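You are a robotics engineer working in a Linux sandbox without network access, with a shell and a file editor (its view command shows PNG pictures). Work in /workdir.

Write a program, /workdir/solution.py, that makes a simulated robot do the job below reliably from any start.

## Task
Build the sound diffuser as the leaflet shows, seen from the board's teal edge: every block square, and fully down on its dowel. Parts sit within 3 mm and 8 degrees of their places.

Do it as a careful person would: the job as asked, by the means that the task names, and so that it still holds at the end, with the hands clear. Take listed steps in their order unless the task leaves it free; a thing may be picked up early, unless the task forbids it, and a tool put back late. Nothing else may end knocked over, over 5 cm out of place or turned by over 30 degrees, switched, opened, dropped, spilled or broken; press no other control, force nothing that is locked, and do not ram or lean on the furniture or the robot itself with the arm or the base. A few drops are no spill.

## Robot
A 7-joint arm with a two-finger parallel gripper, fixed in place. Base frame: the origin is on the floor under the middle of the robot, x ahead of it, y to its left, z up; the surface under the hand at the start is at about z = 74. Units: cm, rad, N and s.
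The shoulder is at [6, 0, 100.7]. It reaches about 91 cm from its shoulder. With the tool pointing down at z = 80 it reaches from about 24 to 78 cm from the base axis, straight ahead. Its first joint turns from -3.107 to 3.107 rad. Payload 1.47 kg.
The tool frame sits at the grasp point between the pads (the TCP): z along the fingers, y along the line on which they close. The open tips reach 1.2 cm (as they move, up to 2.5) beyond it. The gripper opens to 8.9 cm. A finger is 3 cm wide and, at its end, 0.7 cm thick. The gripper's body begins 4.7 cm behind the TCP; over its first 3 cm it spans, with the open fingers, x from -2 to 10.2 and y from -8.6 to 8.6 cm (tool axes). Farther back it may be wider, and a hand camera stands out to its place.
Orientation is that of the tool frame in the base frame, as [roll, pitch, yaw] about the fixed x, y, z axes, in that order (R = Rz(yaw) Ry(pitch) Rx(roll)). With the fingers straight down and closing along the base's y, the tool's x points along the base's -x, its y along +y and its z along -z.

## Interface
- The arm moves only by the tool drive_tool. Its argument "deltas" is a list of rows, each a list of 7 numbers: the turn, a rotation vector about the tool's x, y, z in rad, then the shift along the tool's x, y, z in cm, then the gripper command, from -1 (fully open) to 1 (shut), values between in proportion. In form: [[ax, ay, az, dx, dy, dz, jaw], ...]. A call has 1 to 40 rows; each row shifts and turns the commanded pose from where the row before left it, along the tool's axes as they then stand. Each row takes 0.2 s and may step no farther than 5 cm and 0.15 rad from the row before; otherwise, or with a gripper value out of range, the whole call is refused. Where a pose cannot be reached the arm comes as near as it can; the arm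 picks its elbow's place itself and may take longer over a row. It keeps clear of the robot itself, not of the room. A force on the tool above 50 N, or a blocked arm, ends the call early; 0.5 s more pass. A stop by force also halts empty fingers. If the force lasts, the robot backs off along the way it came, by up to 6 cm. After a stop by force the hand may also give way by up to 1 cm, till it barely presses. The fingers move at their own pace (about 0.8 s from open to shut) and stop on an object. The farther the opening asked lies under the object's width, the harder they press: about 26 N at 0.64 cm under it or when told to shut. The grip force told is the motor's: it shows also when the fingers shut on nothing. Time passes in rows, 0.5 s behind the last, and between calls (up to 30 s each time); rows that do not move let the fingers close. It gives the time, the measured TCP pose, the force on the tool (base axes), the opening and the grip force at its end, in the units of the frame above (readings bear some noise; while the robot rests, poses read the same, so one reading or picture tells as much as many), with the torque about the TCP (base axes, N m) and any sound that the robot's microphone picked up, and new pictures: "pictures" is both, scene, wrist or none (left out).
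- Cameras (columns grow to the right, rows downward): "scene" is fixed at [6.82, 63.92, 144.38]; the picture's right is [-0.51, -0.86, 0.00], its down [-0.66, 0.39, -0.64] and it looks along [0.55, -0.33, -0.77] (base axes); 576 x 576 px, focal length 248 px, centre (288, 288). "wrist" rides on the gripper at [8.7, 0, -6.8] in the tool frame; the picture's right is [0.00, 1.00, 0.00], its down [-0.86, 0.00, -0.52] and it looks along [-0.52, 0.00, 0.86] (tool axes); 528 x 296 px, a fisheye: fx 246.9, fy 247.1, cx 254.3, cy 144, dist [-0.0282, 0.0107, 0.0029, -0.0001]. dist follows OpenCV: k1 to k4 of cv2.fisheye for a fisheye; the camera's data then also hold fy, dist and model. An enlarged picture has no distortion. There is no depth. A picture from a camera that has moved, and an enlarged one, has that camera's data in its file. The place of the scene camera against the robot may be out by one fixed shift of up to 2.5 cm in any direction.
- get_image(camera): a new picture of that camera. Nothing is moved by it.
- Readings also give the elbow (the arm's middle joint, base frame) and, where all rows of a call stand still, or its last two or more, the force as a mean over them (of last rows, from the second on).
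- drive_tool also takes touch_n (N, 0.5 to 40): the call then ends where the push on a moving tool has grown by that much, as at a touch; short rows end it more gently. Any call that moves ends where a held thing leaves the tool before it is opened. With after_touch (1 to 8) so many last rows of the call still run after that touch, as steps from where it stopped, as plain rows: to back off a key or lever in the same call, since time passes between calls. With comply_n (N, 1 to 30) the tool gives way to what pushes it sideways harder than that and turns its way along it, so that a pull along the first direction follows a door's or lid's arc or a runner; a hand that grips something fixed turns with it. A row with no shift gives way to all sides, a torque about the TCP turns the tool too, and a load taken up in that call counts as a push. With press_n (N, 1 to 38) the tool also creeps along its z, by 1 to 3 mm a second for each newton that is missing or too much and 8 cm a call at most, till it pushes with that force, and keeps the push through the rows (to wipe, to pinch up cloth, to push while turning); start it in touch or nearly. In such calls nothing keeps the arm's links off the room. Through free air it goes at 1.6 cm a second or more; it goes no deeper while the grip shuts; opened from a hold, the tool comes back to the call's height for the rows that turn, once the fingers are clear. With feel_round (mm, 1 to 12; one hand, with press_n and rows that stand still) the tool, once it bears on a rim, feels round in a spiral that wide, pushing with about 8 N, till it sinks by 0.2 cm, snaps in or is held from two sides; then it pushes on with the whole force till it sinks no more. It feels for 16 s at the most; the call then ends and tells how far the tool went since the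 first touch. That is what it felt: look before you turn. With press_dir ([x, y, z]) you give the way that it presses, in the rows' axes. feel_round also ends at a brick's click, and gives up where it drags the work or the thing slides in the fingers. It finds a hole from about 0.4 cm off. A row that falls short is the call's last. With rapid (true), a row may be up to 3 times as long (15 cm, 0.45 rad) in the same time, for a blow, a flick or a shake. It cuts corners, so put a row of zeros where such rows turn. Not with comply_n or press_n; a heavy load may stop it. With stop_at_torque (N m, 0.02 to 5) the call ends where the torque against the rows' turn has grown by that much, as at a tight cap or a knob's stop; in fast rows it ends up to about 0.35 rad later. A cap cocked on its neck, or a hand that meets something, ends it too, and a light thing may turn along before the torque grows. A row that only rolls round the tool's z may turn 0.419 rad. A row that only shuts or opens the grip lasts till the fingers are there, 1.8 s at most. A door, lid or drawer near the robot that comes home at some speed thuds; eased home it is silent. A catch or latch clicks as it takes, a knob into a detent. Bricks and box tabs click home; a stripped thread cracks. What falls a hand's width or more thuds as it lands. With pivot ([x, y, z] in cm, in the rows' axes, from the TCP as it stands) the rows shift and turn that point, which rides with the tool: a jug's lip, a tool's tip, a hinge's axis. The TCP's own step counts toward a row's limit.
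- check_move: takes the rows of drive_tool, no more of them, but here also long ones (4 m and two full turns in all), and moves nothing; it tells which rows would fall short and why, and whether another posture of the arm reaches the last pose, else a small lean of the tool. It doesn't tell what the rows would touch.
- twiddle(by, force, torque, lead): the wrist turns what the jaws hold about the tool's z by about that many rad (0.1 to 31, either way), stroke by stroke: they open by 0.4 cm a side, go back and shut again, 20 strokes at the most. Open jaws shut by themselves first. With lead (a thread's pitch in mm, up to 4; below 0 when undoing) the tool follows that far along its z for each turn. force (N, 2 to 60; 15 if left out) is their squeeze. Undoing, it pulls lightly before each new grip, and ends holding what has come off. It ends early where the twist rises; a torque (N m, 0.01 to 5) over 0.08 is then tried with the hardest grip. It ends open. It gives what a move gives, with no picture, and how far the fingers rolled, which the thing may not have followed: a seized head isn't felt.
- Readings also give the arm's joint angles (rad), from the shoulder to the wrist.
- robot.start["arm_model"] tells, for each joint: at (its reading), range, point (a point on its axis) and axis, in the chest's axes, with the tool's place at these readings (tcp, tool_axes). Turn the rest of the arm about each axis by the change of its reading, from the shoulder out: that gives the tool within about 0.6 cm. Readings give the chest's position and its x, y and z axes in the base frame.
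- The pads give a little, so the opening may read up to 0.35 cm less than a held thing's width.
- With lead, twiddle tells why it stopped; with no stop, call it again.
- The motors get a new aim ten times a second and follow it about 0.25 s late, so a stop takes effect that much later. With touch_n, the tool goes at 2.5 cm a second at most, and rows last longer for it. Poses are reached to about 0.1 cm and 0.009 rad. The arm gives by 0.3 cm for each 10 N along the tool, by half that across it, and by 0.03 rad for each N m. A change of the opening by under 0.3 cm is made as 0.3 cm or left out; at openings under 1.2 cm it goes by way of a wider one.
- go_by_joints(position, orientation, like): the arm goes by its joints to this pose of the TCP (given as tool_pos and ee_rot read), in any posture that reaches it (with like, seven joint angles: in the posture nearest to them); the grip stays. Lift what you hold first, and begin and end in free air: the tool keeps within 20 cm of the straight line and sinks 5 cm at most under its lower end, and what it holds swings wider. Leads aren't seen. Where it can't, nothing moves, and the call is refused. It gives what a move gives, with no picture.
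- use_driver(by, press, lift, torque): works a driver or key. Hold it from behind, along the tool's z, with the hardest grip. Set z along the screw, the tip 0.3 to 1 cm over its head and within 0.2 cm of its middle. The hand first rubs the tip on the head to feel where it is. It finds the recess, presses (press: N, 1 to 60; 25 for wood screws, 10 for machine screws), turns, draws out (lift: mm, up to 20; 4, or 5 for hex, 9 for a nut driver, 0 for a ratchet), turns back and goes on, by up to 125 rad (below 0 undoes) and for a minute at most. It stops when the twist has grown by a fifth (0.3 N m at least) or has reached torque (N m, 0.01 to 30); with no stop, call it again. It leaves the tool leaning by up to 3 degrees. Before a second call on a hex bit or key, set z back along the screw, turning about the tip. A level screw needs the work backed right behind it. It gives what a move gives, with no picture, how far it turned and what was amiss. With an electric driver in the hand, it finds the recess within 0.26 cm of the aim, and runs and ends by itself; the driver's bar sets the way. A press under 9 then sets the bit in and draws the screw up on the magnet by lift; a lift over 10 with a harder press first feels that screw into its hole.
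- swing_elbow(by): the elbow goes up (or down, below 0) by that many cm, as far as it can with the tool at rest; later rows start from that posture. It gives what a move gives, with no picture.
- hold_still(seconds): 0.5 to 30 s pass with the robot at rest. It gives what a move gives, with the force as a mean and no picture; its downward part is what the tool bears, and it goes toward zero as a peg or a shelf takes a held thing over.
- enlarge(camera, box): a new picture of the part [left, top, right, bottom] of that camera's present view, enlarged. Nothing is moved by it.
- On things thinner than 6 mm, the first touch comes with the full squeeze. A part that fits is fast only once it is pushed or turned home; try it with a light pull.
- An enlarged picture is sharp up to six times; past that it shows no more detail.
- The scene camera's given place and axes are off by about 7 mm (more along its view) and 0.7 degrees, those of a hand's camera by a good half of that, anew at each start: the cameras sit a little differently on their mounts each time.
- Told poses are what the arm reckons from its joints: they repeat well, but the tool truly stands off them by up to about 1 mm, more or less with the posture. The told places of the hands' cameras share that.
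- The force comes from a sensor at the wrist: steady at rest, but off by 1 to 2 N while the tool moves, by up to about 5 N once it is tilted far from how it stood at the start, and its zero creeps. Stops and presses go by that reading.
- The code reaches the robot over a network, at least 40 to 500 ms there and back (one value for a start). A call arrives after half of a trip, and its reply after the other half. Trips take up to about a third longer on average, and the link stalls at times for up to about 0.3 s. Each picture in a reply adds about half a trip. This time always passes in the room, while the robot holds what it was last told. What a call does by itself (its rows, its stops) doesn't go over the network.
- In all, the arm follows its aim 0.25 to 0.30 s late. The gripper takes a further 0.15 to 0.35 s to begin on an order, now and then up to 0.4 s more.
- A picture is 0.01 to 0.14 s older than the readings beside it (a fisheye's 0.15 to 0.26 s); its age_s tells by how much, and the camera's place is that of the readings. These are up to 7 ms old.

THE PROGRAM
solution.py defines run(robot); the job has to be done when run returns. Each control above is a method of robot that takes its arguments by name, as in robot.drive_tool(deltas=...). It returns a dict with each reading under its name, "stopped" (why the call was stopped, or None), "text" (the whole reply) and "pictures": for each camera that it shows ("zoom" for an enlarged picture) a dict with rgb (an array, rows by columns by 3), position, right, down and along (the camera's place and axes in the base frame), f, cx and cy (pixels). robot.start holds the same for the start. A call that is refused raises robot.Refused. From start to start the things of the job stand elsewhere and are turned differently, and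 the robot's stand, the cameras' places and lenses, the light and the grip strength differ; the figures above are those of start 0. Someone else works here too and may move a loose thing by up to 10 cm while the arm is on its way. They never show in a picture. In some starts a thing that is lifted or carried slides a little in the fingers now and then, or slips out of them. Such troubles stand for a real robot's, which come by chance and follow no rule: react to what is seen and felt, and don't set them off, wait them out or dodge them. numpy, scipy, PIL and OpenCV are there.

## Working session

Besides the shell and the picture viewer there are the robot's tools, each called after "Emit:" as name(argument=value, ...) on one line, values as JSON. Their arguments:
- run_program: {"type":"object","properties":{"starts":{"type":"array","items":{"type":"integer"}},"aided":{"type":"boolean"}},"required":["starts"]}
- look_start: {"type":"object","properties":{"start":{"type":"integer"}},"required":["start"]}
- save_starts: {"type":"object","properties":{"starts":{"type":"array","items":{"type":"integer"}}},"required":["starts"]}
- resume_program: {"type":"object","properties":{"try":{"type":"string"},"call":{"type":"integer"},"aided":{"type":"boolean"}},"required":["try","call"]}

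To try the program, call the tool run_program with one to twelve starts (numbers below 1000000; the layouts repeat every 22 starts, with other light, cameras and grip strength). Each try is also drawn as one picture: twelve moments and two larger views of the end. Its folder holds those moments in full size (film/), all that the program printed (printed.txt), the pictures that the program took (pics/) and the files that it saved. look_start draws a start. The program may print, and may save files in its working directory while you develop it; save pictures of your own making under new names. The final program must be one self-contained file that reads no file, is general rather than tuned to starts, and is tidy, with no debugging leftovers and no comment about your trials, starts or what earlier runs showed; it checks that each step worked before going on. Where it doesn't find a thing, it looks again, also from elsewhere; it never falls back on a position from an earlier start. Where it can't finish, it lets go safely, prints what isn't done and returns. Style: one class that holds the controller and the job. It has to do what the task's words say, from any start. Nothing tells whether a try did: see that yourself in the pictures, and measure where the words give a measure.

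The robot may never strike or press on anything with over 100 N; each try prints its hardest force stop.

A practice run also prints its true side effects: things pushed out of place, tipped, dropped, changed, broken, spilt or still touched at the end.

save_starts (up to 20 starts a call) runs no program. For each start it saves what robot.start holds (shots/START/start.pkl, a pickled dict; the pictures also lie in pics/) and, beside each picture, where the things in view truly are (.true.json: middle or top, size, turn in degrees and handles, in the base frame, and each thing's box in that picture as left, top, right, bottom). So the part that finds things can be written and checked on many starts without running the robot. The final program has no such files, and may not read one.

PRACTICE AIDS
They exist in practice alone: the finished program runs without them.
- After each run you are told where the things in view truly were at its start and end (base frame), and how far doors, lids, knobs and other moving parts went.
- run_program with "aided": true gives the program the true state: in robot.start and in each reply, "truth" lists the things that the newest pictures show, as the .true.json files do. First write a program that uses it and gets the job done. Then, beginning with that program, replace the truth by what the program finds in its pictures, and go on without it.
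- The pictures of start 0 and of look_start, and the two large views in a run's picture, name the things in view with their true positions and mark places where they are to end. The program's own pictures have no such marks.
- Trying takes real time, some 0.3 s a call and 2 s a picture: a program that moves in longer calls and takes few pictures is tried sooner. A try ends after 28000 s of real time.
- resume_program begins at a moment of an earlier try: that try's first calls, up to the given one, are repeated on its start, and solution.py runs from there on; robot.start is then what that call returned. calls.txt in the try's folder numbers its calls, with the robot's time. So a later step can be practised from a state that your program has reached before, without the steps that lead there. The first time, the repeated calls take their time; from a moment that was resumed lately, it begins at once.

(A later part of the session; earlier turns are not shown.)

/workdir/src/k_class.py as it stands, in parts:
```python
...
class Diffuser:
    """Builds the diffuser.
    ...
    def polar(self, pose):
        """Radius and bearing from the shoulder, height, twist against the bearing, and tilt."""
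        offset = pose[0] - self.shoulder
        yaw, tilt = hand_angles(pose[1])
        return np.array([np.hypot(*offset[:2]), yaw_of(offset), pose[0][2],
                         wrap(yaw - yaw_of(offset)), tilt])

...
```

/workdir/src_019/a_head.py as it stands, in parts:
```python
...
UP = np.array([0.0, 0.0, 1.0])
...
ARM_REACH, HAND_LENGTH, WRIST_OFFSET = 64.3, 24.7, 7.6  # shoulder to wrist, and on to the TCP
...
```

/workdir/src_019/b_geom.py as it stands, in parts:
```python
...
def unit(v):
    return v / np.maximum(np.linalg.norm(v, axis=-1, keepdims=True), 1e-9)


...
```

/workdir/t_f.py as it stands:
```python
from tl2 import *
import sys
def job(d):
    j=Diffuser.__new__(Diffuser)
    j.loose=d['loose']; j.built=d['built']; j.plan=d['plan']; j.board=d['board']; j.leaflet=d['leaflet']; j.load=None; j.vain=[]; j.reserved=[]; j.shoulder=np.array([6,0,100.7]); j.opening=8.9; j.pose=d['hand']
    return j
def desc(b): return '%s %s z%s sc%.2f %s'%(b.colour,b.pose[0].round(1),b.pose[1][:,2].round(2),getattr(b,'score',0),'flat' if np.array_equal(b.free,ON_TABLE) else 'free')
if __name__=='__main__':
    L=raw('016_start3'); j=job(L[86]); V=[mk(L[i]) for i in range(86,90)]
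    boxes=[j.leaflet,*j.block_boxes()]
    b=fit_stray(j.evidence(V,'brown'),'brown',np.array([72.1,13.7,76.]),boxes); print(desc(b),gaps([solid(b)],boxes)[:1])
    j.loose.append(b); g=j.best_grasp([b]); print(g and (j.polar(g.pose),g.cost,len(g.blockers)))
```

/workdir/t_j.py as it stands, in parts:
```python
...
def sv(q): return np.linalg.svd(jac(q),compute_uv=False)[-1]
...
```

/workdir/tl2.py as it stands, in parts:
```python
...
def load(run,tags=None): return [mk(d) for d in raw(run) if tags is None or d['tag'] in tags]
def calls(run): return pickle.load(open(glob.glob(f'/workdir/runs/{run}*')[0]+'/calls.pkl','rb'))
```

```bash
cd /workdir && sed -n 1,420p src/k_class.py
```

```text
# ---------------------------------------------------------------- the controller and the job

class Diffuser:
    """Builds the diffuser.

    A step that goes amiss raises InterruptedError, after which everything is looked at anew.
    RuntimeError means that the job can't be finished.
    """

    def __init__(self, robot):
        self.robot = robot
        self.plan = {}  # the colour that belongs on each cell
        self.built = {}  # the block that stands on each cell
        self.amiss = {}  # for each of these, whether it seems to sit wrong but can't be got at
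        self.loose = []  # the other blocks whose places are known
        self.load = None  # the block in the hand, with its pose in the tool's frame
        self.board = self.leaflet = None
        self.bare = None  # the outline of the part of the table that holds only the kit
        self.surveys = 0
        self.reserved = []  # the room that a grasp needs for which blocks are being moved
        self.aim, self.vain = None, []  # the hand's pose at the table, and those that went amiss
        self.reading = self.pose = None
        self.note(robot.start)
        self.opening = FULL_OPENING
        self.shoulder = np.add(robot.start["chest position"], robot.start["arm_model"]["point"][1])
        picture = robot.start["pictures"]["wrist"]
        self.camera = local(self.pose, picture["position"])
        self.sight = picture["along"] @ self.pose[1]
        self.mount = np.zeros(6)  # the error in the wrist camera's given pose
        self.white = None

    # ------------------------------------------------------------ the arm's reach

    def polar(self, pose):
        """Radius and bearing from the shoulder, height, twist against the bearing, and tilt."""
        offset = pose[0] - self.shoulder
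        yaw, tilt = hand_angles(pose[1])
        return np.array([np.hypot(*offset[:2]), yaw_of(offset), pose[0][2],
                         wrap(yaw - yaw_of(offset)), tilt])

    def posed(self, radius, bearing, z, twist=0.0, tilt=0.0):
        position = self.shoulder + radius * heading(bearing)
        return np.array([*position[:2], z]), hand_axes(bearing + twist, tilt)

    def wrist(self, pose):
        """Where the forearm ends."""
        flange = pose[0] - HAND_LENGTH * pose[1][:, 2]
        inward = ((self.shoulder - flange) * [1, 1, 0]) @ pose[1]
        return flange + WRIST_OFFSET * (pose[1] @ unit(inward * [1, 1, 0]))

    def overreach(self, pose):
        return np.linalg.norm(self.wrist(pose) - self.shoulder) - ARM_REACH

    def reachable(self, pose):
        return (self.overreach(pose) < 0.1 and abs(self.polar(pose)[3]) < TWIST_LIMIT
                and apart(pose[0] - HAND_LENGTH * pose[1][:, 2], self.shoulder) > LEAST_REACH)

    def drawn_in(self, pose):
        """The pose, drawn toward the shoulder as far as the arm's reach asks."""
        for _ in range(3):
            inward = unit((self.shoulder - pose[0]) * [1, 1, 0])
            pose = pose[0] + inward * max(self.overreach(pose), 0), pose[1]
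        return pose

    # ------------------------------------------------------------ clearance

    def hand_boxes(self, pose, opening, load=None):
        wrist = self.wrist(pose)
        along = unit(self.shoulder - wrist)
        across = unit(np.cross(UP, along))
        forearm = wrist, np.column_stack([along, across, np.cross(along, across)])
        boxes = [boxed(forearm, np.array([-5.0, -7, -5.5]), np.array([25.0, 7, 5.5]))]
        if load:
            boxes.append((compose(pose, load.pose), half_size(load.colour)))
        return boxes + gripper_boxes(pose, opening)

    def board_boxes(self):
        """The board, the brackets at its corners and the dowels that are still bare."""
        low = np.array([-BOARD_HALF, BOARD_NEAR, -BOARD_THICK])
        high = np.array([BOARD_HALF, BOARD_FAR, 0.0])
        bounds = [(low, high)]
        for corner in box_corners(low, high)[::2]:
            middle = corner - np.sign(corner) * [1.0, 1.0, 0.0]
            bounds.append((middle - [2.6, 2.6, 0.0], middle + [2.6, 2.6, BOARD_THICK]))
        for middle in map(cell_centre, self.plan.keys() - self.built.keys()):
            bounds.append((middle - DOWEL_RADIUS, middle + [DOWEL_RADIUS, DOWEL_RADIUS, DOWEL_HEIGHT]))
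        return [boxed(self.board, low, high) for low, high in bounds]

    def load_box(self, hand):
        """A box that holds the load with some room to spare."""
        return compose(hand, self.load.pose), half_size(self.load.colour) + 0.3

    def block_boxes(self, but=None):
        return [solid(block) for block in [*self.loose, *self.built.values()] if block is not but]

    def fixed_boxes(self):
        return [self.leaflet, *map(solid, self.built.values()), *self.board_boxes()]

    def room(self, poses, opening, load, boxes):
        """How far each of the boxes stays from the hand and its load at these poses."""
        return gaps([box for pose in poses for box in self.hand_boxes(pose, opening, load)], boxes)

    def on_bare_table(self, point, margin=2.0):
        return cv2.pointPolygonTest(self.bare, point[:2].tolist(), True) > -margin

    # ------------------------------------------------------------ paths

    def column(self, pose, z):
        """Poses from this one up to a height, in the plane of the fingers and within reach."""
        across, rise = pose[1][:, 1], max(z - pose[0][2], 0)
        up = UP - across * across[2]
        return [self.drawn_in((pose[0] + up * part / up[2], pose[1]))
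                for part in np.linspace(0, rise, int(rise / 2) + 2)]

    def way_up(self, pose, load=None):
        """Poses from this one up to where the hand and its load pass over all blocks."""
        top = max(CRUISE_Z, heights([TABLE, *self.block_boxes()])[1] + 1.6)
        return self.column(pose, pose[0][2] + top - heights(self.hand_boxes(pose, SIDE, load))[0])

    def arc(self, start, end):
        """Poses from one to the other, round the shoulder."""
        start, end = self.polar(start), self.polar(end)
        radius, bearing, z, twist, tilt = end - start
        length = np.linalg.norm([radius, bearing * max(start[0], end[0]), z])
        count = int(max(length / 3.3, np.hypot(bearing + twist, tilt) / 0.13)) + 1
        return [self.drawn_in(self.posed(*between))
                for between in np.linspace(start, end, count + 1)[1:]]

    def way(self, start, goal):
        """Poses from start to goal, swinging inward where the leaflet is in the way."""
        for radius in (None, 60, 54, 48, 42, 36):
            inner = [self.posed(min(radius, own), *rest)
                     for own, *rest in map(self.polar, (start, goal)) if radius]
            stops = [start, *inner, goal]
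            path = [pose for pair in zip(stops, stops[1:]) for pose in self.arc(*pair)]
            if self.leaflet is None:
                break
            room = [self.room([pose], self.opening, self.load, [self.leaflet])[0] for pose in path]
            if min(room) >= min(3.0, room[0] - 0.2, room[-1] - 0.2):
                break
        return path[:-1] + [self.drawn_in(goal)]

    def high_way(self, goal):
        return [self.way_up(pose, self.load)[-1] for pose in self.way(self.pose, goal)]

    def home(self):
        """The nearest pose that is well clear of everything."""
        return self.posed(48, self.polar(self.pose)[1], 106, 0, 0.2)

    # ------------------------------------------------------------ moving

    def note(self, reading):
        """Takes in the robot's reply, and watches over the load."""
        self.reading = reading
        self.pose = (np.array(reading["tool_pos"], float),
                     Rotation.from_euler("xyz", reading["ee_rot"]).as_matrix())
        if self.load and reading["width"] < min(HEIGHT.values()) - 0.5:
            self.load = None
            raise InterruptedError("a block slipped out of the fingers")
        return reading

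    def rest(self):
        """Waits till the arm stands still."""
        for _ in range(5):
            before = self.pose[0]
            self.note(self.robot.hold_still(seconds=0.6))
            if np.linalg.norm(self.pose[0] - before) < 0.3:
                break

    def drive(self, poses, step=3.5, **options):
        """Goes through the poses in rows of at most step. False if it was stopped on the way."""
        rows = []
        for before, after in zip([self.pose] + poses, poses):
            shift, axes = compose(invert(before), after)
            swing = Rotation.from_matrix(axes).as_rotvec()
            count = int(max(np.linalg.norm(shift) / step, np.linalg.norm(swing) / 0.14)) + 1
            rows += [np.r_[swing, shift @ turn(swing * k / count)] / count for k in range(count)]
        jaw = float(np.clip(1 - 2 * self.opening / FULL_OPENING, -1, 1))
        rows = [row.tolist() + [jaw] for row in rows + [np.zeros(6)] * 2]
        for first in range(0, len(rows), 40):
            if self.note(self.robot.drive_tool(deltas=rows[first:first + 40], **options))["stopped"]:
                self.rest()
                return False
        return True

    def move(self, poses, step=3.5, **options):
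        """Goes through the poses, where nothing should be in the way."""
        if not self.drive(poses, step, **options):
            raise InterruptedError("the hand met something")
        if np.linalg.norm(self.pose[0] - poses[-1][0]) > 2.0:
            self.by_joints(self.pose, self.reading["joint angles"])  # takes back what was asked
            raise InterruptedError("the arm fell short of a pose")

    def by_joints(self, pose, like):
        angles = Rotation.from_matrix(pose[1]).as_euler("xyz")
        self.note(self.robot.go_by_joints(position=pose[0].tolist(), orientation=angles.tolist(),
                                          like=[float(angle) for angle in like]))

    def lower(self, by, step, force):
        """Goes straight down. False if it touched something."""
        return self.drive([(self.pose[0] - by * UP, self.pose[1])], step, touch_n=force)

    def set_fingers(self, opening):
        self.opening = opening
        self.drive([self.pose])

    def rise(self):
        self.move(self.way_up(self.pose, self.load)[1:], 2.5)

    def travel(self, goal):
        """Goes to a pose above all blocks; unfolds the arm first if it has rolled far round."""
        upper_arm, forearm = np.abs(self.reading["joint angles"])[[2, 4]]
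        if upper_arm > 0.9 or forearm > 1.7:
            self.go_home()
        self.move(self.high_way(goal))

    def carry(self, goal):
        """Takes the load to above a pose, rising only as the things on the way ask."""
        if self.missing() or not self.on_bare_table(self.pose[0]):
            self.rise()
        boxes, path = [TABLE, *self.board_boxes(), *self.block_boxes()], [self.pose]
        for position, axes in self.way(self.pose, goal):
            for lift in np.arange(0, 30, 0.7):
                up = self.column(path[-1], path[-1][0][2] + lift)
                ahead = self.drawn_in((np.array([*position[:2], up[-1][0][2]]), axes))
                if self.room([up[-1], ahead], self.reading["width"], self.load, boxes).min() > CARRY_GAP:
                    break
            path += [*(up[1:] if lift else []), ahead]
        self.move(path[1:], 2.0)

    def unfold(self):
        """Takes up the posture for the whole job: elbow up, with the camera facing outward."""
        with suppress(self.robot.Refused):  # the job can also be done from the present posture
            self.by_joints(self.home(), [self.polar(self.pose)[1], 0, 0, 2.0, 0, 1.0, 0])

    def go_home(self):
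        self.drive(self.high_way(self.home()))
        self.unfold()

    # ------------------------------------------------------------ looking

    def look(self, box=None):
        """A view from the wrist camera: all of it, or a part of it enlarged."""
        self.rest()
        if box is None:
            picture = self.robot.get_image(camera="wrist")["pictures"]["wrist"]
        else:
            picture = self.robot.enlarge(camera="wrist", box=list(box))["pictures"]["zoom"]
        axes = np.column_stack([picture["right"], picture["down"], picture["along"]])
        view = SimpleNamespace(
            rgb=picture["rgb"], hand=self.pose, dist=picture.get("dist"),
            told=(place(self.pose, self.camera), Rotation.from_matrix(axes).as_matrix()),
            focal=np.array([picture["f"], picture.get("fy", picture["f"])]),
            centre=np.array([picture["cx"], picture["cy"]]) - 0.5)
        view.pose = camera_pose(view, self.mount)
        view.white = guess_white(view.rgb) if self.white is None else self.white
        view.smooth = cv2.GaussianBlur(view.rgb.astype(np.float32), (0, 0), 0.7)
        view.relief = (2 * np.sqrt((view.smooth + 4) / (view.white + 4))).astype(np.float32)
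        view.colours = colour_maps(view.smooth, view.white)
        view.usable = usable_pixels(view, self.reading["width"])
        return view

    def look_from(self, pose, box=None):
        """A view of the room, without the part that the load hides."""
        self.travel(pose)
        view = self.look(box)
        if self.load:
            view.usable *= depth_map(view, [self.load_box(view.hand)]) > 99
        return view

    def look_round(self, point):
        """Close views of a point from above and from several sides."""
        bearing, views = yaw_of(point - self.shoulder), []
        lens = self.camera + (30 if self.on_bare_table(point) else 40) * self.sight
        for twist, tilt in ((0, 0.5), (0, 0.95), (0, 0.1), (1.3, 0.1), (-1.3, 0.1)):
            axes = hand_axes(bearing + twist, tilt)
            pose = self.drawn_in((point - axes @ lens, axes))
            if self.reachable(pose) and self.room([pose], FULL_OPENING, self.load, [self.leaflet]) > 1.5:
                views.append(self.look_from(pose, WIDE))
        return views

    def find_board(self):
        first = self.polar(self.pose)[1]
        for bearing, radius in itertools.product((first / 2, 0.0, 1.0, -0.8), (46, 54)):
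            view = self.look_from(self.posed(radius, bearing, 108, 0, 0.6))
            self.board = spot_board(view, view.pose[0])
            if self.board and self.measure_board():
                return
        raise RuntimeError("the board was not found")

    def measure_board(self):
        """Looks at the board from all round, which also tells how the camera sits on the hand."""
        radius, bearing, *_ = self.polar(self.board)
        self.white = guess_white(self.look_from(self.posed(radius - 6, bearing, 108, 0, 0.85), WIDE).rgb)
        views = []
        for twist, z, tilt, outward in ((0, 100, 0.5, -3), (2.5, 100, 0, 4), (1.57, 100, 0.4, -2),
                                        (1.57, 91, 0, 1), (0, 91, 0, 0), (-1.57, 91, 0, 1),
                                        (-2.5, 100, 0, 4), (0, 100, 0, 2)):
            position = self.board[0] + outward * heading(bearing + twist)
            pose = np.array([*position[:2], z]), hand_axes(bearing + twist, tilt)
            views.append(self.look_from(pose, WIDE))
        mount, board, error = calibrate(views, self.board)
        if error < 1.0:
            self.mount, self.board = mount, board
        return error < 1.0

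    def follow_board(self, view):
        """Corrects the board's pose, as it has some play in its brackets."""
        boxes = [solid(block) for block in self.loose]
        if self.load:
            boxes.append(self.load_box(view.hand))
        self.board = fit_board(view, self.board, list(self.built.values()), boxes)
        for cell, block in self.built.items():
            block.pose = self.seat(cell)

    def read_leaflet(self):
        """Reads the plan until two places of view agree on it."""
        radius, bearing, *_ = self.polar(self.board)
        panels = []
        for (z, twist), aside in itertools.product(((108, 0.0), (112, -0.4), (112, 0.4), (104, 0.0)),
                                                   (-0.3, -0.55, 0.0, 0.3)):
            pose = self.posed(radius - 6, bearing + aside, z, twist - 0.7 * aside, 0.9)
            panel = read_panel(self.look_from(pose, WIDE))
            if panel:
                panels.append(panel)
                agreeing = [other for other in panels if other.plan == panel.plan]
                if np.linalg.norm(agreeing[0].eye - panel.eye) > 8:
                    self.plan, self.leaflet = panel.plan, leaflet_box(agreeing)
                    return
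        raise RuntimeError("the leaflet could not be read")

    # ------------------------------------------------------------ keeping track of the blocks

    def missing(self):
        """The colours of the blocks whose places aren't known."""
        blocks = [*self.loose, *self.built.values(), *([self.load] if self.load else [])]
        lacking = Counter(self.plan.values()) - Counter(block.colour for block in blocks)
        return list(lacking.elements())

    def could_hold_block(self, point):
        return (18 < apart(point, self.shoulder) < 92 and (self.bare is None or self.on_bare_table(point, 28))
                and gaps([((point, np.eye(3)), np.zeros(3))], [self.leaflet]) > 0)

    def could_hold_standing(self, point):
        beside_board = np.abs(local(self.board, point)[:2]) > [BOARD_HALF + 0.5, BOARD_FAR + 0.5]
        return beside_board.any() and self.could_hold_block(point)

    def over_board(self, block):
        """Whether a block is in the way of those that belong on the board."""
        extent = np.array([COLUMNS * PITCH / 2, ROWS * PITCH / 2, 20])
        return gaps([solid(block)], [(self.board, extent)])[0] < 0.1

    def survey(self):
        """Looks over the whole table, from other places each time, and finds all loose blocks."""
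        self.set_fingers(self.opening if self.load else FULL_OPENING)
        bearing = self.polar(self.board)[1] + 0.22 * np.sin(2.1 * self.surveys)
        self.surveys += 1
        poses = [self.posed(50, bearing + aside, 108, 0, 0.7) for aside in (-0.75, -0.25, 0.25, 0.75)]
        poses += [self.posed(42, bearing + aside, 104, 0, 0.2) for aside in (0.9, 0.3, -0.3, -0.9)]
        views, ground = [self.look_from(pose) for pose in poses], table_map(self.board[0], 66, 0.4)
        if self.bare is None:
            self.loose = standing_blocks(views, ground, self.could_hold_standing, [self.leaflet])
            corners = place(self.board, box_corners([-BOARD_HALF, BOARD_NEAR, 0], [BOARD_HALF, BOARD_FAR, 0]))
            points = np.float32([*corners, *(block.pose[0] for block in self.loose)])
            self.bare = cv2.convexHull(points[:, :2].copy())
        else:
            self.loose = [block for block in self.loose
                          if self.still_there(block, best_views(views, block.pose[0], 3))]
        for colour in self.missing():
            self.find_stray(views, colour, ground)

    def evidence(self, views, colour):
        blocks = [*self.loose, *self.built.values()]
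        alike = [self.leaflet, *(solid(block) for block in blocks if block.colour == colour)]
        others = [solid(block) for block in blocks if block.colour != colour]
        (alike if colour == "tan" else others).append(self.board_boxes()[0])
        return [with_evidence(view, colour, alike, others) for view in views]

    def find_stray(self, views, colour, ground):
        """Looks for a block that may lie anywhere and anyhow, and goes for a close look at it."""
        views, boxes = self.evidence(views, colour), [self.leaflet, *self.block_boxes()]
        guesses = [fit_stray(best_views(views, spot, 4), colour, spot, boxes)
                   for spot in stray_spots(views, colour, ground, self.could_hold_block)]
        for guess in sorted(guesses, key=lambda guess: -guess.score)[:3]:
            close = self.look_round(guess.pose[0]) if guess.score > SURE / 2 else []
            if close:
                block = fit_stray(self.evidence(close, colour), colour, guess.pose[0], boxes)
                if block.score > SURE and gaps([solid(block)], self.block_boxes()).min() > -0.8:
                    self.loose.append(block)
                    return

    def still_there(self, block, views):
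        """Refines a loose block's pose. False if it has gone."""
        boxes = [self.leaflet, *self.block_boxes(block)]
        found = fit_block(views, block.colour, block.pose, block.free, (0.6, 0.3, 0.15), boxes)
        if confirmed(found):
            block.pose = found.pose
        return confirmed(found)

    def inspect(self, views, cells):
        """Takes those of these blocks out of the built ones that are turned, not down or gone."""
        for cell in cells:
            block = self.built.pop(cell)
            colour, boxes = block.colour, self.block_boxes()
            seated = fit_block(views, colour, block.pose, ON_DOWEL, (0.15, 0.15), boxes)
            others = [fit_block(views, colour, self.seat(cell, yaw, lift), ON_DOWEL, (0.5, 0.3, 0.15), boxes)
                      for yaw, lift in ((0, 0), (0, 1), (0.35, 0), (-0.35, 0), (0.78, 0))]
            found = max([seated, *others], key=lambda fit: fit.score + 0.2 * (fit is seated))
            if found.score < SURE / 2 and not self.load:
                raise InterruptedError(f"a {colour} block is not on its dowel")
            offset, axes = compose(invert(block.pose), found.pose)
            askew = abs(wrap(yaw_of(axes[:, 0]), np.pi / 2))
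            amiss = found.score > 0.65 and (askew > 0.085 or np.abs(offset).max() > 0.45)
            if amiss and self.best_grasp([found]):
                self.loose.append(found)
            else:
                self.built[cell] = block
                self.amiss[cell] = amiss

    def measure_load(self, view):
```

```bash
cd /workdir && sed -n 420,790p src/k_class.py
```

```text
    def measure_load(self, view):
        """Finds how the block sits in the fingers. False if the view doesn't tell."""
        x, y, z = view.hand[1].T
        free = np.array([[*x, 0, 0, 0], [*z, 0, 0, 0], [0, 0, 0, *y]])
        colour, before = self.load.colour, compose(view.hand, self.load.pose)
        slides = [[0, 0, 0], [0, 0.8, 0], [0, 0, 0.2], [0, 0, -0.2], [0.8, 0, 0], [-0.8, 0, 0]]
        slides += [[*(along * self.load.pose[1][::2, 2]), 0] for along in (-1.6, 1.6, -3.2, 3.2)]
        fits = []
        for slide in slides:
            fits.append(fit_block([view], colour, nudge(before, slide @ free), free, (0.6, 0.3, 0.15)))
            if fits[-1].edges > SURE_BY_EDGES:
                break
        found = max(fits, key=lambda fit: fit.edges)
        if not confirmed(found):
            return False
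        corners = box_corners(-half_size(colour), half_size(colour))
        if np.linalg.norm(place(found.pose, corners) - place(before, corners), axis=1).max() < 0.28:
            # It hasn't slid, so its height in the fingers is known better than it is seen.
            found = fit_block([view], colour, before, free[:1], (0.3, 0.15))
        self.load.pose = compose(invert(view.hand), found.pose)
        return True

    # ------------------------------------------------------------ choosing a grasp

    def landing(self, load):
        """The best way to set a load down on one of its faces.

        Gives the hand's tilt and height, by how much it would then lean too far or come too near
        the table, and how often the block has to be taken again till it is on its dowel.
        """
        position, axes = load.pose
        options = []
        for axis, sign in itertools.product(range(3), (1, -1)):
            up = sign * axes[:, axis]
            tilt = np.arctan2(up[0], -up[2])
            if abs(up[1]) < 0.5:
                z = TABLE_Z + half_size(load.colour)[axis] - position @ up
                gap = heights(gripper_boxes((z * UP, hand_axes(0, tilt)), SIDE))[0] - TABLE_Z
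                awkward = max(LEAST_TILT - tilt - 0.1, tilt - MOST_TILT - 0.1, 0.4 - gap, 0)
                takes = 2 - round(axes[:, 2] @ up) * load.known
                options.append(SimpleNamespace(tilt=tilt, z=z, takes=takes, awkward=awkward))
        return min(options, key=lambda way: 100 * way.awkward + way.takes + 0.1 * abs(way.tilt))

    def awkwardness(self, pose):
        """A cost for a pose at the table: for its lean and twist, and for having failed before."""
        _, _, _, twist, tilt = np.abs(self.polar(pose))
        failures = sum(apart(pose[0], position) < 3 and np.abs(pose[1] - axes).max() < 0.25
                       for position, axes in self.vain)
        return 3 * tilt + (0.3 + tilt) * twist + 6 * abs(pose[1][2, 1]) + 8 * failures

    def grasps(self, block, skews):
        """The ways to take a block that the arm can reach, each with its cost."""
        (middle, axes), half = block.pose, half_size(block.colour)
        upright = axes[2, 2] > 0.99
        tilts = [0.0, 0.15, 0.3, 0.45, 0.6, 0.75, 0.9] + ([] if upright else [MOST_TILT, LEAST_TILT])
        depths = {2.0: 0} if upright else {2.0: 0, 3.0: -1, 1.2: 3}  # of the tips, with their costs
        offsets = [(0, 0), (0.7, 0), (-0.7, 0)]  # across the block, and along its z
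        if not upright:
            offsets += [(1.4, 0), (-1.4, 0), (0, 0.6 * half[2]), (0, -0.6 * half[2])]
        for axis, sign in itertools.product(range(3), (1, -1)):
            across, width = sign * axes[:, axis], 2 * half[axis]
            if abs(across[2]) > 0.72 or width > FULL_OPENING - 1:
                continue
            forward = unit(np.cross(UP, across))
            up = np.cross(across, forward)
            misfits = [skew * UP for skew in skews]  # the closing fingers square the block
            if abs(across[2]) > 0.1 and 0 in skews:
                misfits.append(np.arcsin(across[2]) * forward)
            for tilt, depth, (aside, along) in itertools.product(tilts, depths, offsets):
                rising, inside = up @ axes + 1e-9, along * UP
                top = place(block.pose, inside) + up * ((half - np.sign(rising) * inside) / abs(rising)).min()
                tip = tip_reach(width) * np.cos(tilt) + 1.5 * abs(np.sin(tilt))
                offset = (tip - depth) * up + (aside - 1.3 * np.sin(tilt)) * forward
                hand = np.column_stack([forward, across, -up]) @ turn([0, tilt, 0])
                load = new_block(block.colour, compose(invert((top + offset, hand)), block.pose),
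                                 known=block.known)
                landing = self.landing(load)
                takes = 0 if ready(load) else landing.takes
                for misfit in misfits if not landing.awkward else ():
                    pose, angle = (top + turn(misfit) @ offset, turn(misfit) @ hand), np.linalg.norm(misfit)
                    if self.reachable(pose):
                        cost = (12 * takes + 150 * (takes >= block.takes) + self.awkwardness(pose)
                                + 8 * angle + 8 * (angle > 0.5) + 2 * abs(aside) + abs(along)
                                + depths[depth] + 5 * (axis == 2))
                        yield SimpleNamespace(block=block, pose=pose, load=load, takes=takes, cost=cost,
                                              width=width / np.cos(angle) + 3 * np.tan(angle))

    def with_room(self, grasp):
        """The grasp with each opening that leaves room, and the loose blocks that are in its way."""
        others = [other for other in self.loose if other is not grasp.block]
        boxes = [*map(solid, others), *self.fixed_boxes(), TABLE]
        way = self.way_up(grasp.pose, grasp.load)
        swept = [(compose(step, grasp.load.pose), half_size(grasp.block.colour))
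                 for step in way if apart(step[0], grasp.pose[0]) > 0.1]
        for play in (2.2, 1.2):
            opening = min(grasp.width + play, FULL_OPENING)
            hand = [box for step in way[::3] for box in self.hand_boxes(step, opening)]
            room = gaps(swept + hand + gripper_boxes(grasp.pose, grasp.width), boxes)
            if opening > grasp.width + 1 and room[len(others):].min() > 0.2:
                blockers = [other for other, gap in zip(others, room) if gap < 0.45]
                cost = grasp.cost + 100 * len(blockers) + 0.6 * (2.2 - play) + max(2 - room[:-1].min(), 0)
                yield SimpleNamespace(**{**vars(grasp), "cost": cost}, opening=opening, blockers=blockers)

    def best_grasp(self, blocks):
        """The best grasp of any of these blocks, or None."""
        best = None
        for skews in ([0.0], [-0.6, -0.4, -0.2, 0.2, 0.4, 0.6]):
            grasps = [grasp for block in blocks for grasp in self.grasps(block, skews)]
            for grasp in sorted(grasps, key=lambda grasp: grasp.cost):
                if best and grasp.cost > best.cost:
                    break
                best = min([*self.with_room(grasp), best], key=lambda way: way.cost if way else np.inf)
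            if best and not best.blockers:
                break
        return best

    def choose(self, blocks):
        """A grasp of one of these blocks, or else of a block that is in their way."""
        self.reserved = []
        for _ in range(5):
            grasp = self.best_grasp(blocks)
            if grasp is None:
                break
            if not grasp.blockers:
                return grasp
            self.reserved += self.hand_boxes(grasp.pose, grasp.opening)
            blocks = grasp.blockers
        raise InterruptedError(f"a {blocks[0].colour} block can't be got at")

    # ------------------------------------------------------------ picking up and setting down

    def approach(self, grasp):
        """Comes down on a block, looking at it twice. False if it isn't the way up that was thought."""
        block, views = grasp.block, []
        hold = compose(invert(block.pose), grasp.pose)
        self.opening, self.aim = grasp.opening, grasp.pose
        self.travel(self.way_up(grasp.pose)[-1])
        for above in (heights([solid(block)])[1] + 1.0 - heights(gripper_boxes(grasp.pose, SIDE))[0], 0):
            views.append(self.look(WIDE))
            if not self.still_there(block, views[-1:] if block.free is ON_TABLE else views):
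                self.loose, self.aim = [other for other in self.loose if other is not block], None
                raise InterruptedError("a block is not where it was")
            end = hole_end(views[-1], block, self.block_boxes(block))
            if end > 0 or end and not block.known:
                block.pose, block.known = overturned(block.pose) if end > 0 else block.pose, True
                return False
            self.aim = compose(block.pose, hold)
            way = self.column(self.column(self.aim, self.aim[0][2] + above)[-1], self.pose[0][2])
            self.move(way[::-1], 2.5, touch_n=5)
        return True

    def pick(self, grasp):
        """Takes a block, unless the look at it shows that another grasp is needed."""
        if not self.approach(grasp):
            return self.rise()
        self.set_fingers(0.0)
        width = 2 * np.abs(grasp.load.pose[1][1]) @ half_size(grasp.block.colour)
        if not width - 0.4 < self.reading["width"] < min(width + 1.0, grasp.opening - 0.4):
            self.set_fingers(grasp.opening)
            raise InterruptedError("the fingers missed a block")
        self.loose = [other for other in self.loose if other is not grasp.block]
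        shift, axes = compose(invert(self.pose), self.aim)
        pitch = Rotation.from_matrix(axes).as_rotvec() * [0, 1, 0]
        self.load, self.aim = grasp.load, None
        self.load.pose = compose((shift * [1, 0, 1], turn(pitch)), self.load.pose)

    def let_go(self):
        self.load = None
        self.set_fingers(max(RELEASE_OPENING, self.reading["width"] + 1.2))
        self.rise()

    def free_spot(self):
        """The load as it would lie on a bare place, from where it can be taken further."""
        landing, boxes = self.landing(self.load), [*map(solid, self.loose), *self.fixed_boxes()]
        bearing, options = self.polar(self.board)[1], []
        for radius, aside in itertools.product(range(36, 70, 4), np.arange(-1.0, 1.01, 0.08)):
            for twist in (0.0, -0.7, 0.7, -1.4, 1.4, -2.1, 2.1):
                pose = self.posed(radius, bearing + aside, landing.z, twist, landing.tilt)
                if not (self.on_bare_table(pose[0]) and self.reachable(pose)):
                    continue
                block = new_block(self.load.colour, compose(pose, self.load.pose), takes=landing.takes)
                round_it = gaps([solid(block)], boxes + self.reserved).min()
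                room = self.room([pose], self.reading["width"] + 2, None, boxes).min() if round_it > 2 else 0
                if room > 1:
                    cost = apart(pose[0], self.pose[0]) / 15 + self.awkwardness(pose)
                    options.append((cost - min(round_it, 8) - min(room, 3), block))
        if not options:
            raise RuntimeError("there is no bare place to set a block down")
        tried = []
        for _, block in sorted(options, key=lambda option: option[0]):
            if len(tried) < 10 and all(apart(block.pose[0], other.pose[0]) > 5 for other in tried):
                grasp = self.best_grasp([block])
                if grasp and grasp.takes < block.takes and not grasp.blockers:
                    return block
                tried.append(block)
        return tried[0]

    def park(self):
        """Sets the load down on the table, nearer to upright if the grasp allows it."""
        block = self.free_spot()
        block.known, self.aim = self.load.known, compose(block.pose, invert(self.load.pose))
        self.carry(self.aim)
        self.measure_load(self.look(WIDE))
        position, axes = compose(block.pose, invert(self.load.pose))
        if self.drive(self.column((position + UP, axes), self.pose[0][2])[::-1], 2.0, touch_n=5):
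            self.lower(2.0, 0.25, 5)
        if self.pose[0][2] > position[2] + 1.5:
            raise InterruptedError("the place for a block wasn't bare")
        self.loose.append(block)
        self.aim = None
        self.let_go()

    # ------------------------------------------------------------ placing

    def seat(self, cell, yaw=0.0, lift=0.0):
        """The pose of the block that belongs on a cell."""
        middle = cell_centre(cell) + (HEIGHT[self.plan[cell]] / 2 + lift) * UP
        return compose(self.board, (middle, spin(yaw)))

    def placing(self, cell):
        """How to turn the load on a cell so that the hand has most room; None if it has none."""
        boxes, options = [*self.block_boxes(), self.leaflet], []
        for yaw in np.arange(4) * np.pi / 2:
            pose = compose(self.seat(cell, yaw), invert(self.load.pose))
            room = self.room([pose], RELEASE_OPENING, None, boxes)
            if self.reachable(pose) and room[len(self.loose):].min() > 0.1:
                options.append((abs(self.polar(pose)[3]) - 4 * room[:len(self.loose)].min(initial=1.5), yaw))
        return min(options)[1] if options else None

    def foot(self):
        """The middle of the load's underside, in the board's frame."""
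        return local(self.board, place(compose(self.pose, self.load.pose), -half_size(self.load.colour) * UP))

    def line_up(self, cell):
        """Brings the load's foot over a cell."""
        for _ in range(4):
            self.rest()
            error = (cell_centre(cell) - self.foot()) * [1, 1, 0]
            if np.linalg.norm(error) < 0.06:
                break
            self.drive([(self.pose[0] + self.board[1] @ error, self.pose[1])])

    def insert(self, cell):
        """Lowers the load between its neighbours onto its dowel. False if it won't go down."""
        self.line_up(cell)
        if not self.lower(self.foot()[2] - DOWEL_HEIGHT - 0.4, 0.4, 5):
            return False
        self.line_up(cell)
        self.lower(self.foot()[2] + 0.6, 0.2, 10)
        for options in ({}, {"feel_round": 3}):
            if self.foot()[2] > SEATED:
                self.drive([self.pose] * 3, press_n=10, **options)
        if self.foot()[2] > SEATED:
            return False
        self.drive([self.pose] * 2, press_n=12, comply_n=2)
        return True

    def set_on(self, cell):
        """Seats the load on a cell, lets go and looks whether it sits right."""
        for _ in range(3):
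            yaw = self.placing(cell)
            if yaw is None:
                break
            self.carry(compose(self.seat(cell, yaw), invert(self.load.pose)))
            view = self.look(WIDE)
            if not self.measure_load(view) or self.placing(cell) is None:
                break
            self.follow_board(view)
            goal = compose(self.seat(cell, yaw), invert(self.load.pose))
            self.move(self.column(goal, self.pose[0][2])[-1:])
            if self.insert(cell):
                self.built[cell] = new_block(self.load.colour, self.seat(cell))
                self.let_go()
                view = self.look(WIDE)
                self.follow_board(view)
                return self.inspect([view], [cell])
        self.park()
        raise InterruptedError("a block would not go onto its dowel")

    # ------------------------------------------------------------ the job

    def open_cells(self):
        """The cells that are still to be filled, in the leaflet's order."""
        cells = self.plan.keys() - self.built.keys()
        return sorted(cells, key=lambda cell: (HEIGHT[self.plan[cell]], -cell[1], cell[0]))

    def work_toward(self, cell):
        """Moves one block: onto the cell if it can, else out of the way or nearer to upright."""
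        colour = self.plan[cell]
        if not self.load:
            wanted = ([block for block in self.loose if self.over_board(block)]
                      or [block for block in self.loose if block.colour == colour])
            if not wanted:
                raise InterruptedError(f"a {colour} block can't be found")
            self.pick(self.choose(wanted))
        if self.load:
            if self.load.colour == colour and ready(self.load) and not any(map(self.over_board, self.loose)):
                self.set_on(cell)
            else:
                self.park()

    def review(self):
        """Looks anew at the loose blocks and at those that are built."""
        if self.aim:
            self.vain.append(self.aim)
        self.aim = None
        self.rise()
        self.go_home()
        self.survey()
        if self.built:
            self.inspect(self.look_round(self.board[0] + 4 * UP), list(self.built))

    def build(self):
        self.unfold()
        self.find_board()
        self.read_leaflet()
        self.survey()
        mishap, most, moves, setbacks = None, 0, 0, 0
        while moves < 24 and setbacks < 7:
            try:
                if mishap:
                    self.review()
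                    mishap = None
                if self.open_cells():
                    self.work_toward(self.open_cells()[0])
                else:
                    self.inspect(self.look_round(self.board[0] + 4 * UP), list(self.built))
                    if any(self.amiss.values()):
                        raise RuntimeError("a block seems to sit wrong and can't be got at")
                    if not self.open_cells():
                        return
            except (InterruptedError, self.robot.Refused) as error:
                mishap, setbacks = error, setbacks + 1
                print(f"Looking again: {error}.")
            moves += 1
            if len(self.built) > most:
                most, moves, setbacks = len(self.built), 0, 0
        raise RuntimeError(mishap or "a block can't be brought to its place")

    def withdraw(self):
        """Sets down what the hand holds, and takes the hand clear."""
        if self.load:
            self.park()
        self.rise()
        self.travel(self.home())

    def run(self):
        troubles = (RuntimeError, InterruptedError, self.robot.Refused)
        try:
            self.build()
            print("The diffuser is built.")
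        except troubles as error:
            left = [self.plan[cell] for cell in self.open_cells()] if self.plan else ["all"]
            print(f"Not finished: {error}. Blocks still to be set: {', '.join(left) or 'none'}.")
        try:
            self.withdraw()
        except troubles as error:
            print(f"The hand could not be taken clear: {error}.")


def run(robot):
    Diffuser(robot).run()
```

```bash
cd /workdir && cat t_j2.py t_j.py t_w.py; cat mk.sh; cat dev.py; ls runs | tail -25
```

```text
from t_j import *
print(np.linalg.norm(PT[4]-PT[3]),np.linalg.norm(PT[3]-PT[1]),np.cross(PT[3]-PT[4],AX[4]))
j=Diffuser.__new__(Diffuser); j.shoulder=np.array([6,0,100.7]); R=[]
def strain(P):
    behind=P[0]-(HAND_LENGTH+35.9)*P[1][:,2]-j.shoulder
    # upright upper arm: the elbow is 29.3 above the shoulder and 5.2 out along the fingers' heading
    off=(behind-29.3*UP-5.2*unit(P[1][:,2]*[1,1,0]))@P[1]
    return np.hypot(np.hypot(off[0],off[1])-WRIST_OFFSET,off[2]),off
for d in sorted(sum([glob.glob(f'runs/{r}*') for r in sys.argv[1:]],[])):
    C=[c for c in pickle.load(open(d+'/calls.pkl','rb')) if 'joint angles' in c]
    for c in C:
        q=c['joint angles']
        if c['call']=='hold_still' and abs(q[5])<.8:
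            P=np.array(c['tool_pos']),Rotation.from_euler('xyz',c['ee_rot']).as_matrix(); s,off=strain(P)
            R.append((sv(q),s,[b for b in c['by'] if b not in('drive','f','move','rest','look','look_from','<listcomp>')][0],off))
R.sort(key=lambda r:r[0])
for r in R[:14]: print('%.3f %.1f'%r[:2],r[2],r[3].round(1))
for lo,hi in((0,3),(3,5),(5,7),(7,9),(9,12),(12,16)):
    S=[r for r in R if lo<=r[1]<hi]; print(lo,hi,len(S),np.percentile([r[0] for r in S],[0,10,50]),dict(Counter(r[2] for r in S)))
from t_f import *
s=pickle.load(open(glob.glob('/workdir/shots/*/start.pkl')[0],'rb')); m=s['arm_model']
AT,PT,AX,TCP=map(np.array,(m['at'],m['point'],m['axis'],m['tcp']))
def jac(q):
    R,t=np.eye(3),np.zeros(3); P=[];A=[]
    for k in range(7):
        p,a=R@PT[k]+t,R@AX[k]; P.append(p);A.append(a); D=turn(a/np.linalg.norm(a)*(q[k]-AT[k])); R=D@R; t=D@(t-p)+p
    tcp=R@TCP+t
    return np.array([np.r_[np.cross(a,tcp-p)/30,a] for p,a in zip(P,A)]).T
def sv(q): return np.linalg.svd(jac(q),compute_uv=False)[-1]
if __name__=='__main__':
  j=Diffuser.__new__(Diffuser); j.shoulder=np.array([6,0,100.7]); R=[]
  for d in sorted(sum([glob.glob(f'runs/{r}*') for r in sys.argv[1:]],[])):
    C=[c for c in pickle.load(open(d+'/calls.pkl','rb')) if 'joint angles' in c]; last=-9
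    for a,c in zip(C,C[1:]):
        q=c['joint angles']
        if c['call']=='hold_still' and c['n']-last>2 and abs(q[5])<.6:
            last=c['n']; P=np.array(c['tool_pos']),Rotation.from_euler('xyz',c['ee_rot']).as_matrix()
            R.append((round(sv(q),3),d[5:].replace('start',''),c['n'],[b for b in c['by'] if b not in('drive','f','move','rest','look','look_from','<listcomp>')][0],round(float(np.linalg.norm(np.subtract(c['tool_pos'],a['tool_pos']))),2),j.polar(P)[[0,2,3,4]].round(1).tolist(),np.round(q[1:6],2).tolist()))
  R.sort()
  for r in R[:16]: print(*r)
  for t in sorted({r[3] for r in R}): print(t,len([r for r in R if r[3]==t]),np.percentile([r[0] for r in R if r[3]==t],[0,10,50]))
from t_f import *
j=Diffuser.__new__(Diffuser); j.shoulder=np.array([6,0,100.7])
tot=0
for d in sorted(sum([glob.glob(f'runs/{r}*') for r in sys.argv[1:]],[])):
    C=[c for c in pickle.load(open(d+'/calls.pkl','rb')) if 'joint angles' in c]; last=-9; tot+=1
    for a,c in zip(C,C[1:]):
        F=np.linalg.norm(c['contact_force']); mv=np.linalg.norm(np.subtract(c['tool_pos'],a['tool_pos'])) if c['call']=='hold_still' and not a['stopped'] else 0
        if (F>7 and 'insert' not in c['by'] and 'set_fingers' not in c['by']) or mv>.8:
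            if c['n']-last>8:
                P=np.array(c['tool_pos']),Rotation.from_euler('xyz',c['ee_rot']).as_matrix()
                print(d[5:],c['n'],[b for b in c['by'] if b not in('drive','f','move','rest','look')][:2],'F%.0f mv%.1f'%(F,mv),j.polar(P)[[0,2,3,4]],np.round(c['joint angles'],1))
            last=c['n']
print(tot,'runs')
#!/bin/bash
cd /workdir
python3 - "$1" <<'Q'
import sys,glob
s='\n\n\n'.join(open(f).read().strip('\n') for f in sorted(glob.glob('src/*.py')))+'\n'
if sys.argv[1]!='final':
    a='            amiss = found.score'; assert a in s
    s=s.replace(a,'            self.checked = cell, offset, askew, found.score, seated.score\n'+a)
    a='    return end if np.percentile'; assert a in s
    s=s.replace(a,'    view.hole = np.percentile(light[2], 15) - np.median(light[:2]), unit(eye - middle)[2]\n'+a)
    s+=open('dev.py').read()
open('solution.py','w').write(s); print(s.count('\n'),'lines')
Q
import pickle, traceback, time, sys
np.set_printoptions(suppress=True,linewidth=200,precision=2)
INJECT=0
class Spy:
    def __init__(s,r): s.r=r; s.start=r.start; s.Refused=r.Refused; s.log=[]; s.n=0; s.drop=None; s.truth=None
    def __getattr__(s,name):
        def f(**k):
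            o=getattr(s.r,name)(**k); s.n+=1
            if o.get('truth'): s.truth=o['truth']
            fr=sys._getframe(1); names=[]
            while fr and len(names)<6: names.append(fr.f_code.co_name); fr=fr.f_back
            s.log.append(dict(n=s.n,call=name,by=names,args={a:(b if a!='deltas' else (len(b),b[-1][-1])) for a,b in k.items()},**{a:b for a,b in o.items() if a not in('pictures',)}))
            return o
        return f
def cp(b): return SimpleNamespace(**{**vars(b),'pose':(b.pose[0].copy(),b.pose[1].copy())})
def desc(b): return '%s %s z%s sc%.2f %s'%(b.colour,b.pose[0].round(1),b.pose[1][:,2].round(2),getattr(b,'score',0),'flat' if getattr(b,'free',None) is ON_TABLE else 'free')
class Dev(Diffuser):
    def __init__(s,r):
        s.views=[]; s.lines=[]; s.rng=np.random.default_rng(int(abs(sum(r.start['pictures']['wrist']['along']))*1e6)+INJECT); s.drops=0; s.dropped=set(); s.inj=None; super().__init__(Spy(r))
    def say(s,*a): s.lines.append('%d t%.0f '%(s.robot.n,s.reading['time'])+' '.join(str(x) for x in a))
    def look(s,box=None):
        v=super().look(box); fr=sys._getframe(1); tag=fr.f_code.co_name
        while tag in('look_from','<listcomp>'): fr=fr.f_back; tag=fr.f_code.co_name
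        s.last=v
        if tag=='look_round': tag+='_'+fr.f_back.f_code.co_name
        s.views.append(dict(tag=tag,n=s.robot.n,rgb=v.rgb,hand=v.hand,dist=v.dist,opening=s.reading['width'],told=v.told,focal=v.focal,centre=v.centre,mount=s.mount,white0=v.white,board=s.board,leaflet=s.leaflet,truth=s.robot.truth,
            load=s.load and cp(s.load),loose=[cp(b) for b in s.loose],built={c:cp(b) for c,b in s.built.items()},plan=s.plan))
        return v
    def carry(s,goal):
        if INJECT and len(s.built)>=6 and len(s.dropped)<3 and len(s.built) not in s.dropped and sys._getframe(1).f_code.co_name=='set_on' and s.rng.random()<.3:
            s.dropped.add(len(s.built))
            back=(s.pose[0]-goal[0])*[1,1,0]; f=s.rng.random()*10/np.linalg.norm(back)
            goal=(goal[0]+f*back,spin(s.rng.normal()*.2)@goal[1]); super().carry(goal); s.say('INJECT',s.load.colour,s.foot())
            s.robot.drive_tool(deltas=[[0]*6+[-.25]]*6); s.robot.drive_tool(deltas=[[0]*6+[1.]]*6); s.rest()
        super().carry(goal); s.say('carry',round(heights([(compose(s.pose,s.load.pose),half_size(s.load.colour))])[0]-TABLE_Z,1))
    def drive(s,poses,step=3.5,**k):
        try: ok=super().drive(poses,step,**k)
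        except InterruptedError: s.say('LOST',s.pose[0],local(s.board,s.pose[0]),s.robot.log[-1]['by']); raise
        if not ok or 'press_n' in k: s.say('stop',k,'foot',s.foot() if s.load else s.pose[0]-poses[-1][0],'F',s.reading['contact_force'],s.reading['torque'],[str(c['stopped'])[:150].replace('the force on the tool changed by as much as was asked','touch')[:60] for c in s.robot.log[-2:] if c['stopped']])
        elif np.linalg.norm(s.pose[0]-poses[-1][0])>.5: s.say('short',s.pose[0]-poses[-1][0],s.polar(s.pose),s.reading['joint angles'])
        return ok
    def inspect(s,views,cells):
        for c in cells:
            super().inspect(views,[c]); _,o,a,sc,st=s.checked
            s.say('inspect',c in s.built,c,o*10,'%.1f %.2f %.2f'%(np.degrees(a),sc,st))
def traced(name):
    def f(s,*a):
        b0=s.board; n0=len(s.loose); t0=time.time(); r=getattr(Diffuser,name)(s,*a)
        if name=='follow_board': s.say(name,local(b0,s.board[0])[:2]*10,round(float(np.degrees(yaw_of((b0[1].T@s.board[1])[:,0]))),2))
        if name=='measure_board': s.say(name,r,s.mount*10,s.board[0],np.degrees(Rotation.from_matrix(s.board[1]).as_euler('xyz')))
        if name=='survey': s.say(name,len(s.loose)+len(s.built),s.missing(),[round(float(b.score),2) for b in s.loose if getattr(b,'score',1)<.7])
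        if name=='find_stray': s.say(name,a[1],desc(s.loose[-1]) if len(s.loose)>n0 else None,'%.0fs'%(time.time()-t0))
        if name=='choose': s.say(name,r.takes,desc(r.block),s.polar(r.pose),'o%.1f c%.0f %.0fs'%(r.opening,r.cost,time.time()-t0))
        if name=='approach' and not r: s.say(name,r,desc(a[0].block),np.array(getattr(s.last,'hole',0)))
        if name=='pick' and s.load: s.say(name,'w',s.reading['width'])
        if name=='measure_load': s.say(name,r,s.load.pose[0]-[0,0,HEIGHT[s.load.colour]/2],round(float(np.degrees(np.arcsin(s.load.pose[1][0,2]))),1))
        if name=='free_spot': s.say(name,desc(r),'%.0fs'%(time.time()-t0))
        if name in('unfold','insert'): s.say(name,r)
        return r
    setattr(Dev,name,f)
for n in ('measure_board','survey','find_stray','choose','approach','pick','measure_load','free_spot','follow_board','unfold','insert'): traced(n)
def run(robot):
    d=Dev(robot)
    try: d.run()
    except Exception: print(traceback.format_exc()[-700:])
    print('built',len(d.built),'calls',d.robot.n,'pics',len(d.views),'t',d.reading['time'])
    open('trace.txt','w').write('\n'.join(d.lines)+'\n'); pickle.dump(d.views,open('log.pkl','wb')); pickle.dump(d.robot.log,open('calls.pkl','wb'))
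018_start23
018_start32
018_start38
018_start42
019_start100
019_start101
019_start102
019_start103
019_start104
019_start105
019_start106
019_start107
019_start108
019_start13
019_start18
020_start100
020_start107
020_start108
020_start109
020_start110
020_start111
020_start112
020_start113
020_start114
020_start115
```

```bash
cd /workdir && export OMP_NUM_THREADS=1 && cat > t_j3.py <<'E'
from t_j import *
j=Diffuser.__new__(Diffuser); j.shoulder=np.array([6,0,100.7]); R=[]
def offs(P):
    behind=P[0]-(HAND_LENGTH+35.9)*P[1][:,2]-j.shoulder
    return (behind-29.3*UP-5.2*unit(P[1][:,2]*[1,1,0]))@P[1], behind
for d in sorted(sum([glob.glob(f'runs/{r}*') for r in sys.argv[1:]],[])):
    C=[c for c in pickle.load(open(d+'/calls.pkl','rb')) if 'joint angles' in c]
    for c in C:
        q=c['joint angles']
        if c['call']=='hold_still':
            P=np.array(c['tool_pos']),Rotation.from_euler('xyz',c['ee_rot']).as_matrix(); off,behind=offs(P)
            R.append((sv(q),off,[b for b in c['by'] if b not in('drive','f','move','rest','look','look_from','<listcomp>')][0],j.polar(P),np.array(q),d[5:],c['n']))
pickle.dump(R,open('tmp/sv.pkl','wb'))
R.sort(key=lambda r:r[0])
for r in R[:30]: print('%.3f'%r[0],r[1].round(1),r[2],r[3][[0,2,3,4]].round(2),r[4][1:6].round(2),r[5],r[6])
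E
python3 t_j3.py 016 017 018 019 020 2>&1 | tail -32
```

```text
0.014 [11.  -0.1 -0.2] approach [51.81 90.01 -0.    0.68] [ 0.04  0.03  2.53  0.62 -0.14] 016_start7 156
0.021 [ 4.7  0.9 -2.4] park [48.63 90.99  0.01  0.76] [ 0.01 -0.24  2.26  2.89 -0.12] 020_start115 299
0.028 [ 3.7 -0.3 -2.3] park [48.77 91.12 -0.02  0.78] [ 0.01  0.01  2.26  3.07 -0.1 ] 020_start115 300
0.030 [13.2 -0.4 -0.4] park [55.96 95.02 -0.    0.75] [ 0.03 -0.34  2.44  0.06 -0.08] 019_start102 425
0.030 [9.6 0.1 0.1] park [40.07 79.44  0.    0.45] [ 0.12  0.03  2.54 -1.93 -0.11] 018_start11 129
0.032 [13.3 -0.1 -0.1] park [55.98 94.54 -0.01  0.74] [ 0.04  0.11  2.44 -0.01 -0.08] 017_start14 565
0.033 [ 3.4 -0.2 -2.2] park [48.29 90.48 -0.01  0.77] [ 0.01  0.03  2.28  3.02 -0.09] 020_start115 301
0.034 [ 3.1  0.5 -2.5] park [48.23 90.85 -0.    0.78] [-0.01 -0.08  2.28  2.96 -0.09] 020_start115 302
0.039 [ 4.4  2.3 -5.4] park [ 55.13 105.95   0.02   1.04] [-0.1  -0.27  2.09  2.44 -0.13] 020_start115 305
0.039 [ 4.3  2.1 -5.3] park [ 55.06 105.6    0.02   1.04] [-0.1  -0.24  2.1   2.47 -0.13] 020_start115 306
0.039 [ 4.3  2.2 -5.3] park [ 55.05 105.58   0.02   1.04] [-0.1  -0.24  2.1   2.47 -0.13] 020_start115 307
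0.044 [ 2.7  1.9 -2.5] park [46.26 88.74  0.03  0.74] [-0.01 -0.13  2.35  2.75 -0.07] 020_start115 298
0.052 [ 7.6  0.1 -4.2] look_round [ 55.55 103.53   0.01   0.95] [-0.13 -0.04  2.48 -0.2  -0.17] 019_start103 372
0.056 [-1.9 -0.2 -1.6] look_round [52.25 94.41 -0.    0.96] [ 0.07  1.32  2.67  0.17 -0.51] 016_start6 559
0.057 [12.7  0.   2.9] look_round [ 64.32 103.55   0.     0.95] [ 0.14 -0.02  2.17  0.14 -0.12] 020_start107 419
0.060 [ 5.3  0.  -4.3] look_round [ 54.15 101.71   0.     0.95] [-0.14  0.08  2.55 -0.21 -0.23] 018_start42 426
0.061 [  2.6  -0.3 -11.6] park [ 47.99 105.96  -0.01   1.01] [ 0.38 -2.83  2.46 -1.66 -0.35] 018_start18 847
0.064 [ 10.7  49.9 -28.2] look_round [53.63 98.95  1.21  0.1 ] [ 0.93 -0.16  0.58 -2.92 -1.6 ] 017_start9 290
0.064 [ 14.3  65.7 -28.2] look_round [68.75 98.55  1.24  0.1 ] [ 0.94 -0.04  0.6   0.13  1.59] 020_start109 658
0.069 [ 33.1 -69.2 -16.1] approach [71.29 84.97 -1.11 -0.  ] [ 1.14 -0.2   0.61  0.18  1.4 ] 018_start38 379
0.071 [ 60.4 -46.8 -18.9] approach [70.82 87.6  -0.66 -0.01] [ 1.11  0.3   0.61 -0.27  1.45] 018_start23 619
0.071 [9.8 0.4 3.2] park [55.84 90.04  0.01  0.75] [ 0.17  0.4   2.44  0.49 -0.24] 017_start14 143
0.071 [ 14.9 -65.7 -26.6] look_round [69.23 97.28 -1.23  0.1 ] [ 0.97 -0.44  0.62  0.27  1.57] 020_start107 500
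0.071 [ 7.8  0.6 -0.2] park [51.94 91.    0.01  0.75] [ 0.19  1.33  2.45  1.2  -0.3 ] 017_start14 778
0.072 [ 52.1 -29.1  -2.7] approach [77.57 89.93 -0.38  0.3 ] [ 1.15 -0.51  0.61  0.37  1.17] 018_start11 750
0.073 [54.4 23.1 -2.3] approach [77.71 90.05  0.3   0.3 ] [ 1.15  0.54  0.61 -0.43  1.17] 020_start100 141
0.073 [ 13.8  66.4 -24.8] look_round [69.75 95.44  1.24  0.1 ] [ 1.06  0.82  0.61 -0.6   1.58] 016_start6 420
0.074 [ 66.3  34.9 -20.5] approach [70.49 89.69  0.44 -0.  ] [ 1.09  0.51  0.62 -0.44  1.5 ] 019_start100 122
0.075 [ 57.  -49.9 -20.6] approach [70.46 89.51 -0.7  -0.  ] [ 1.08  0.37  0.62 -0.33  1.48] 019_start106 219
0.075 [9.  0.1 6.4] look_round [64.99 98.43  0.    0.95] [ 0.33  0.46  1.9  -1.84 -0.02] 016_start3 446
```

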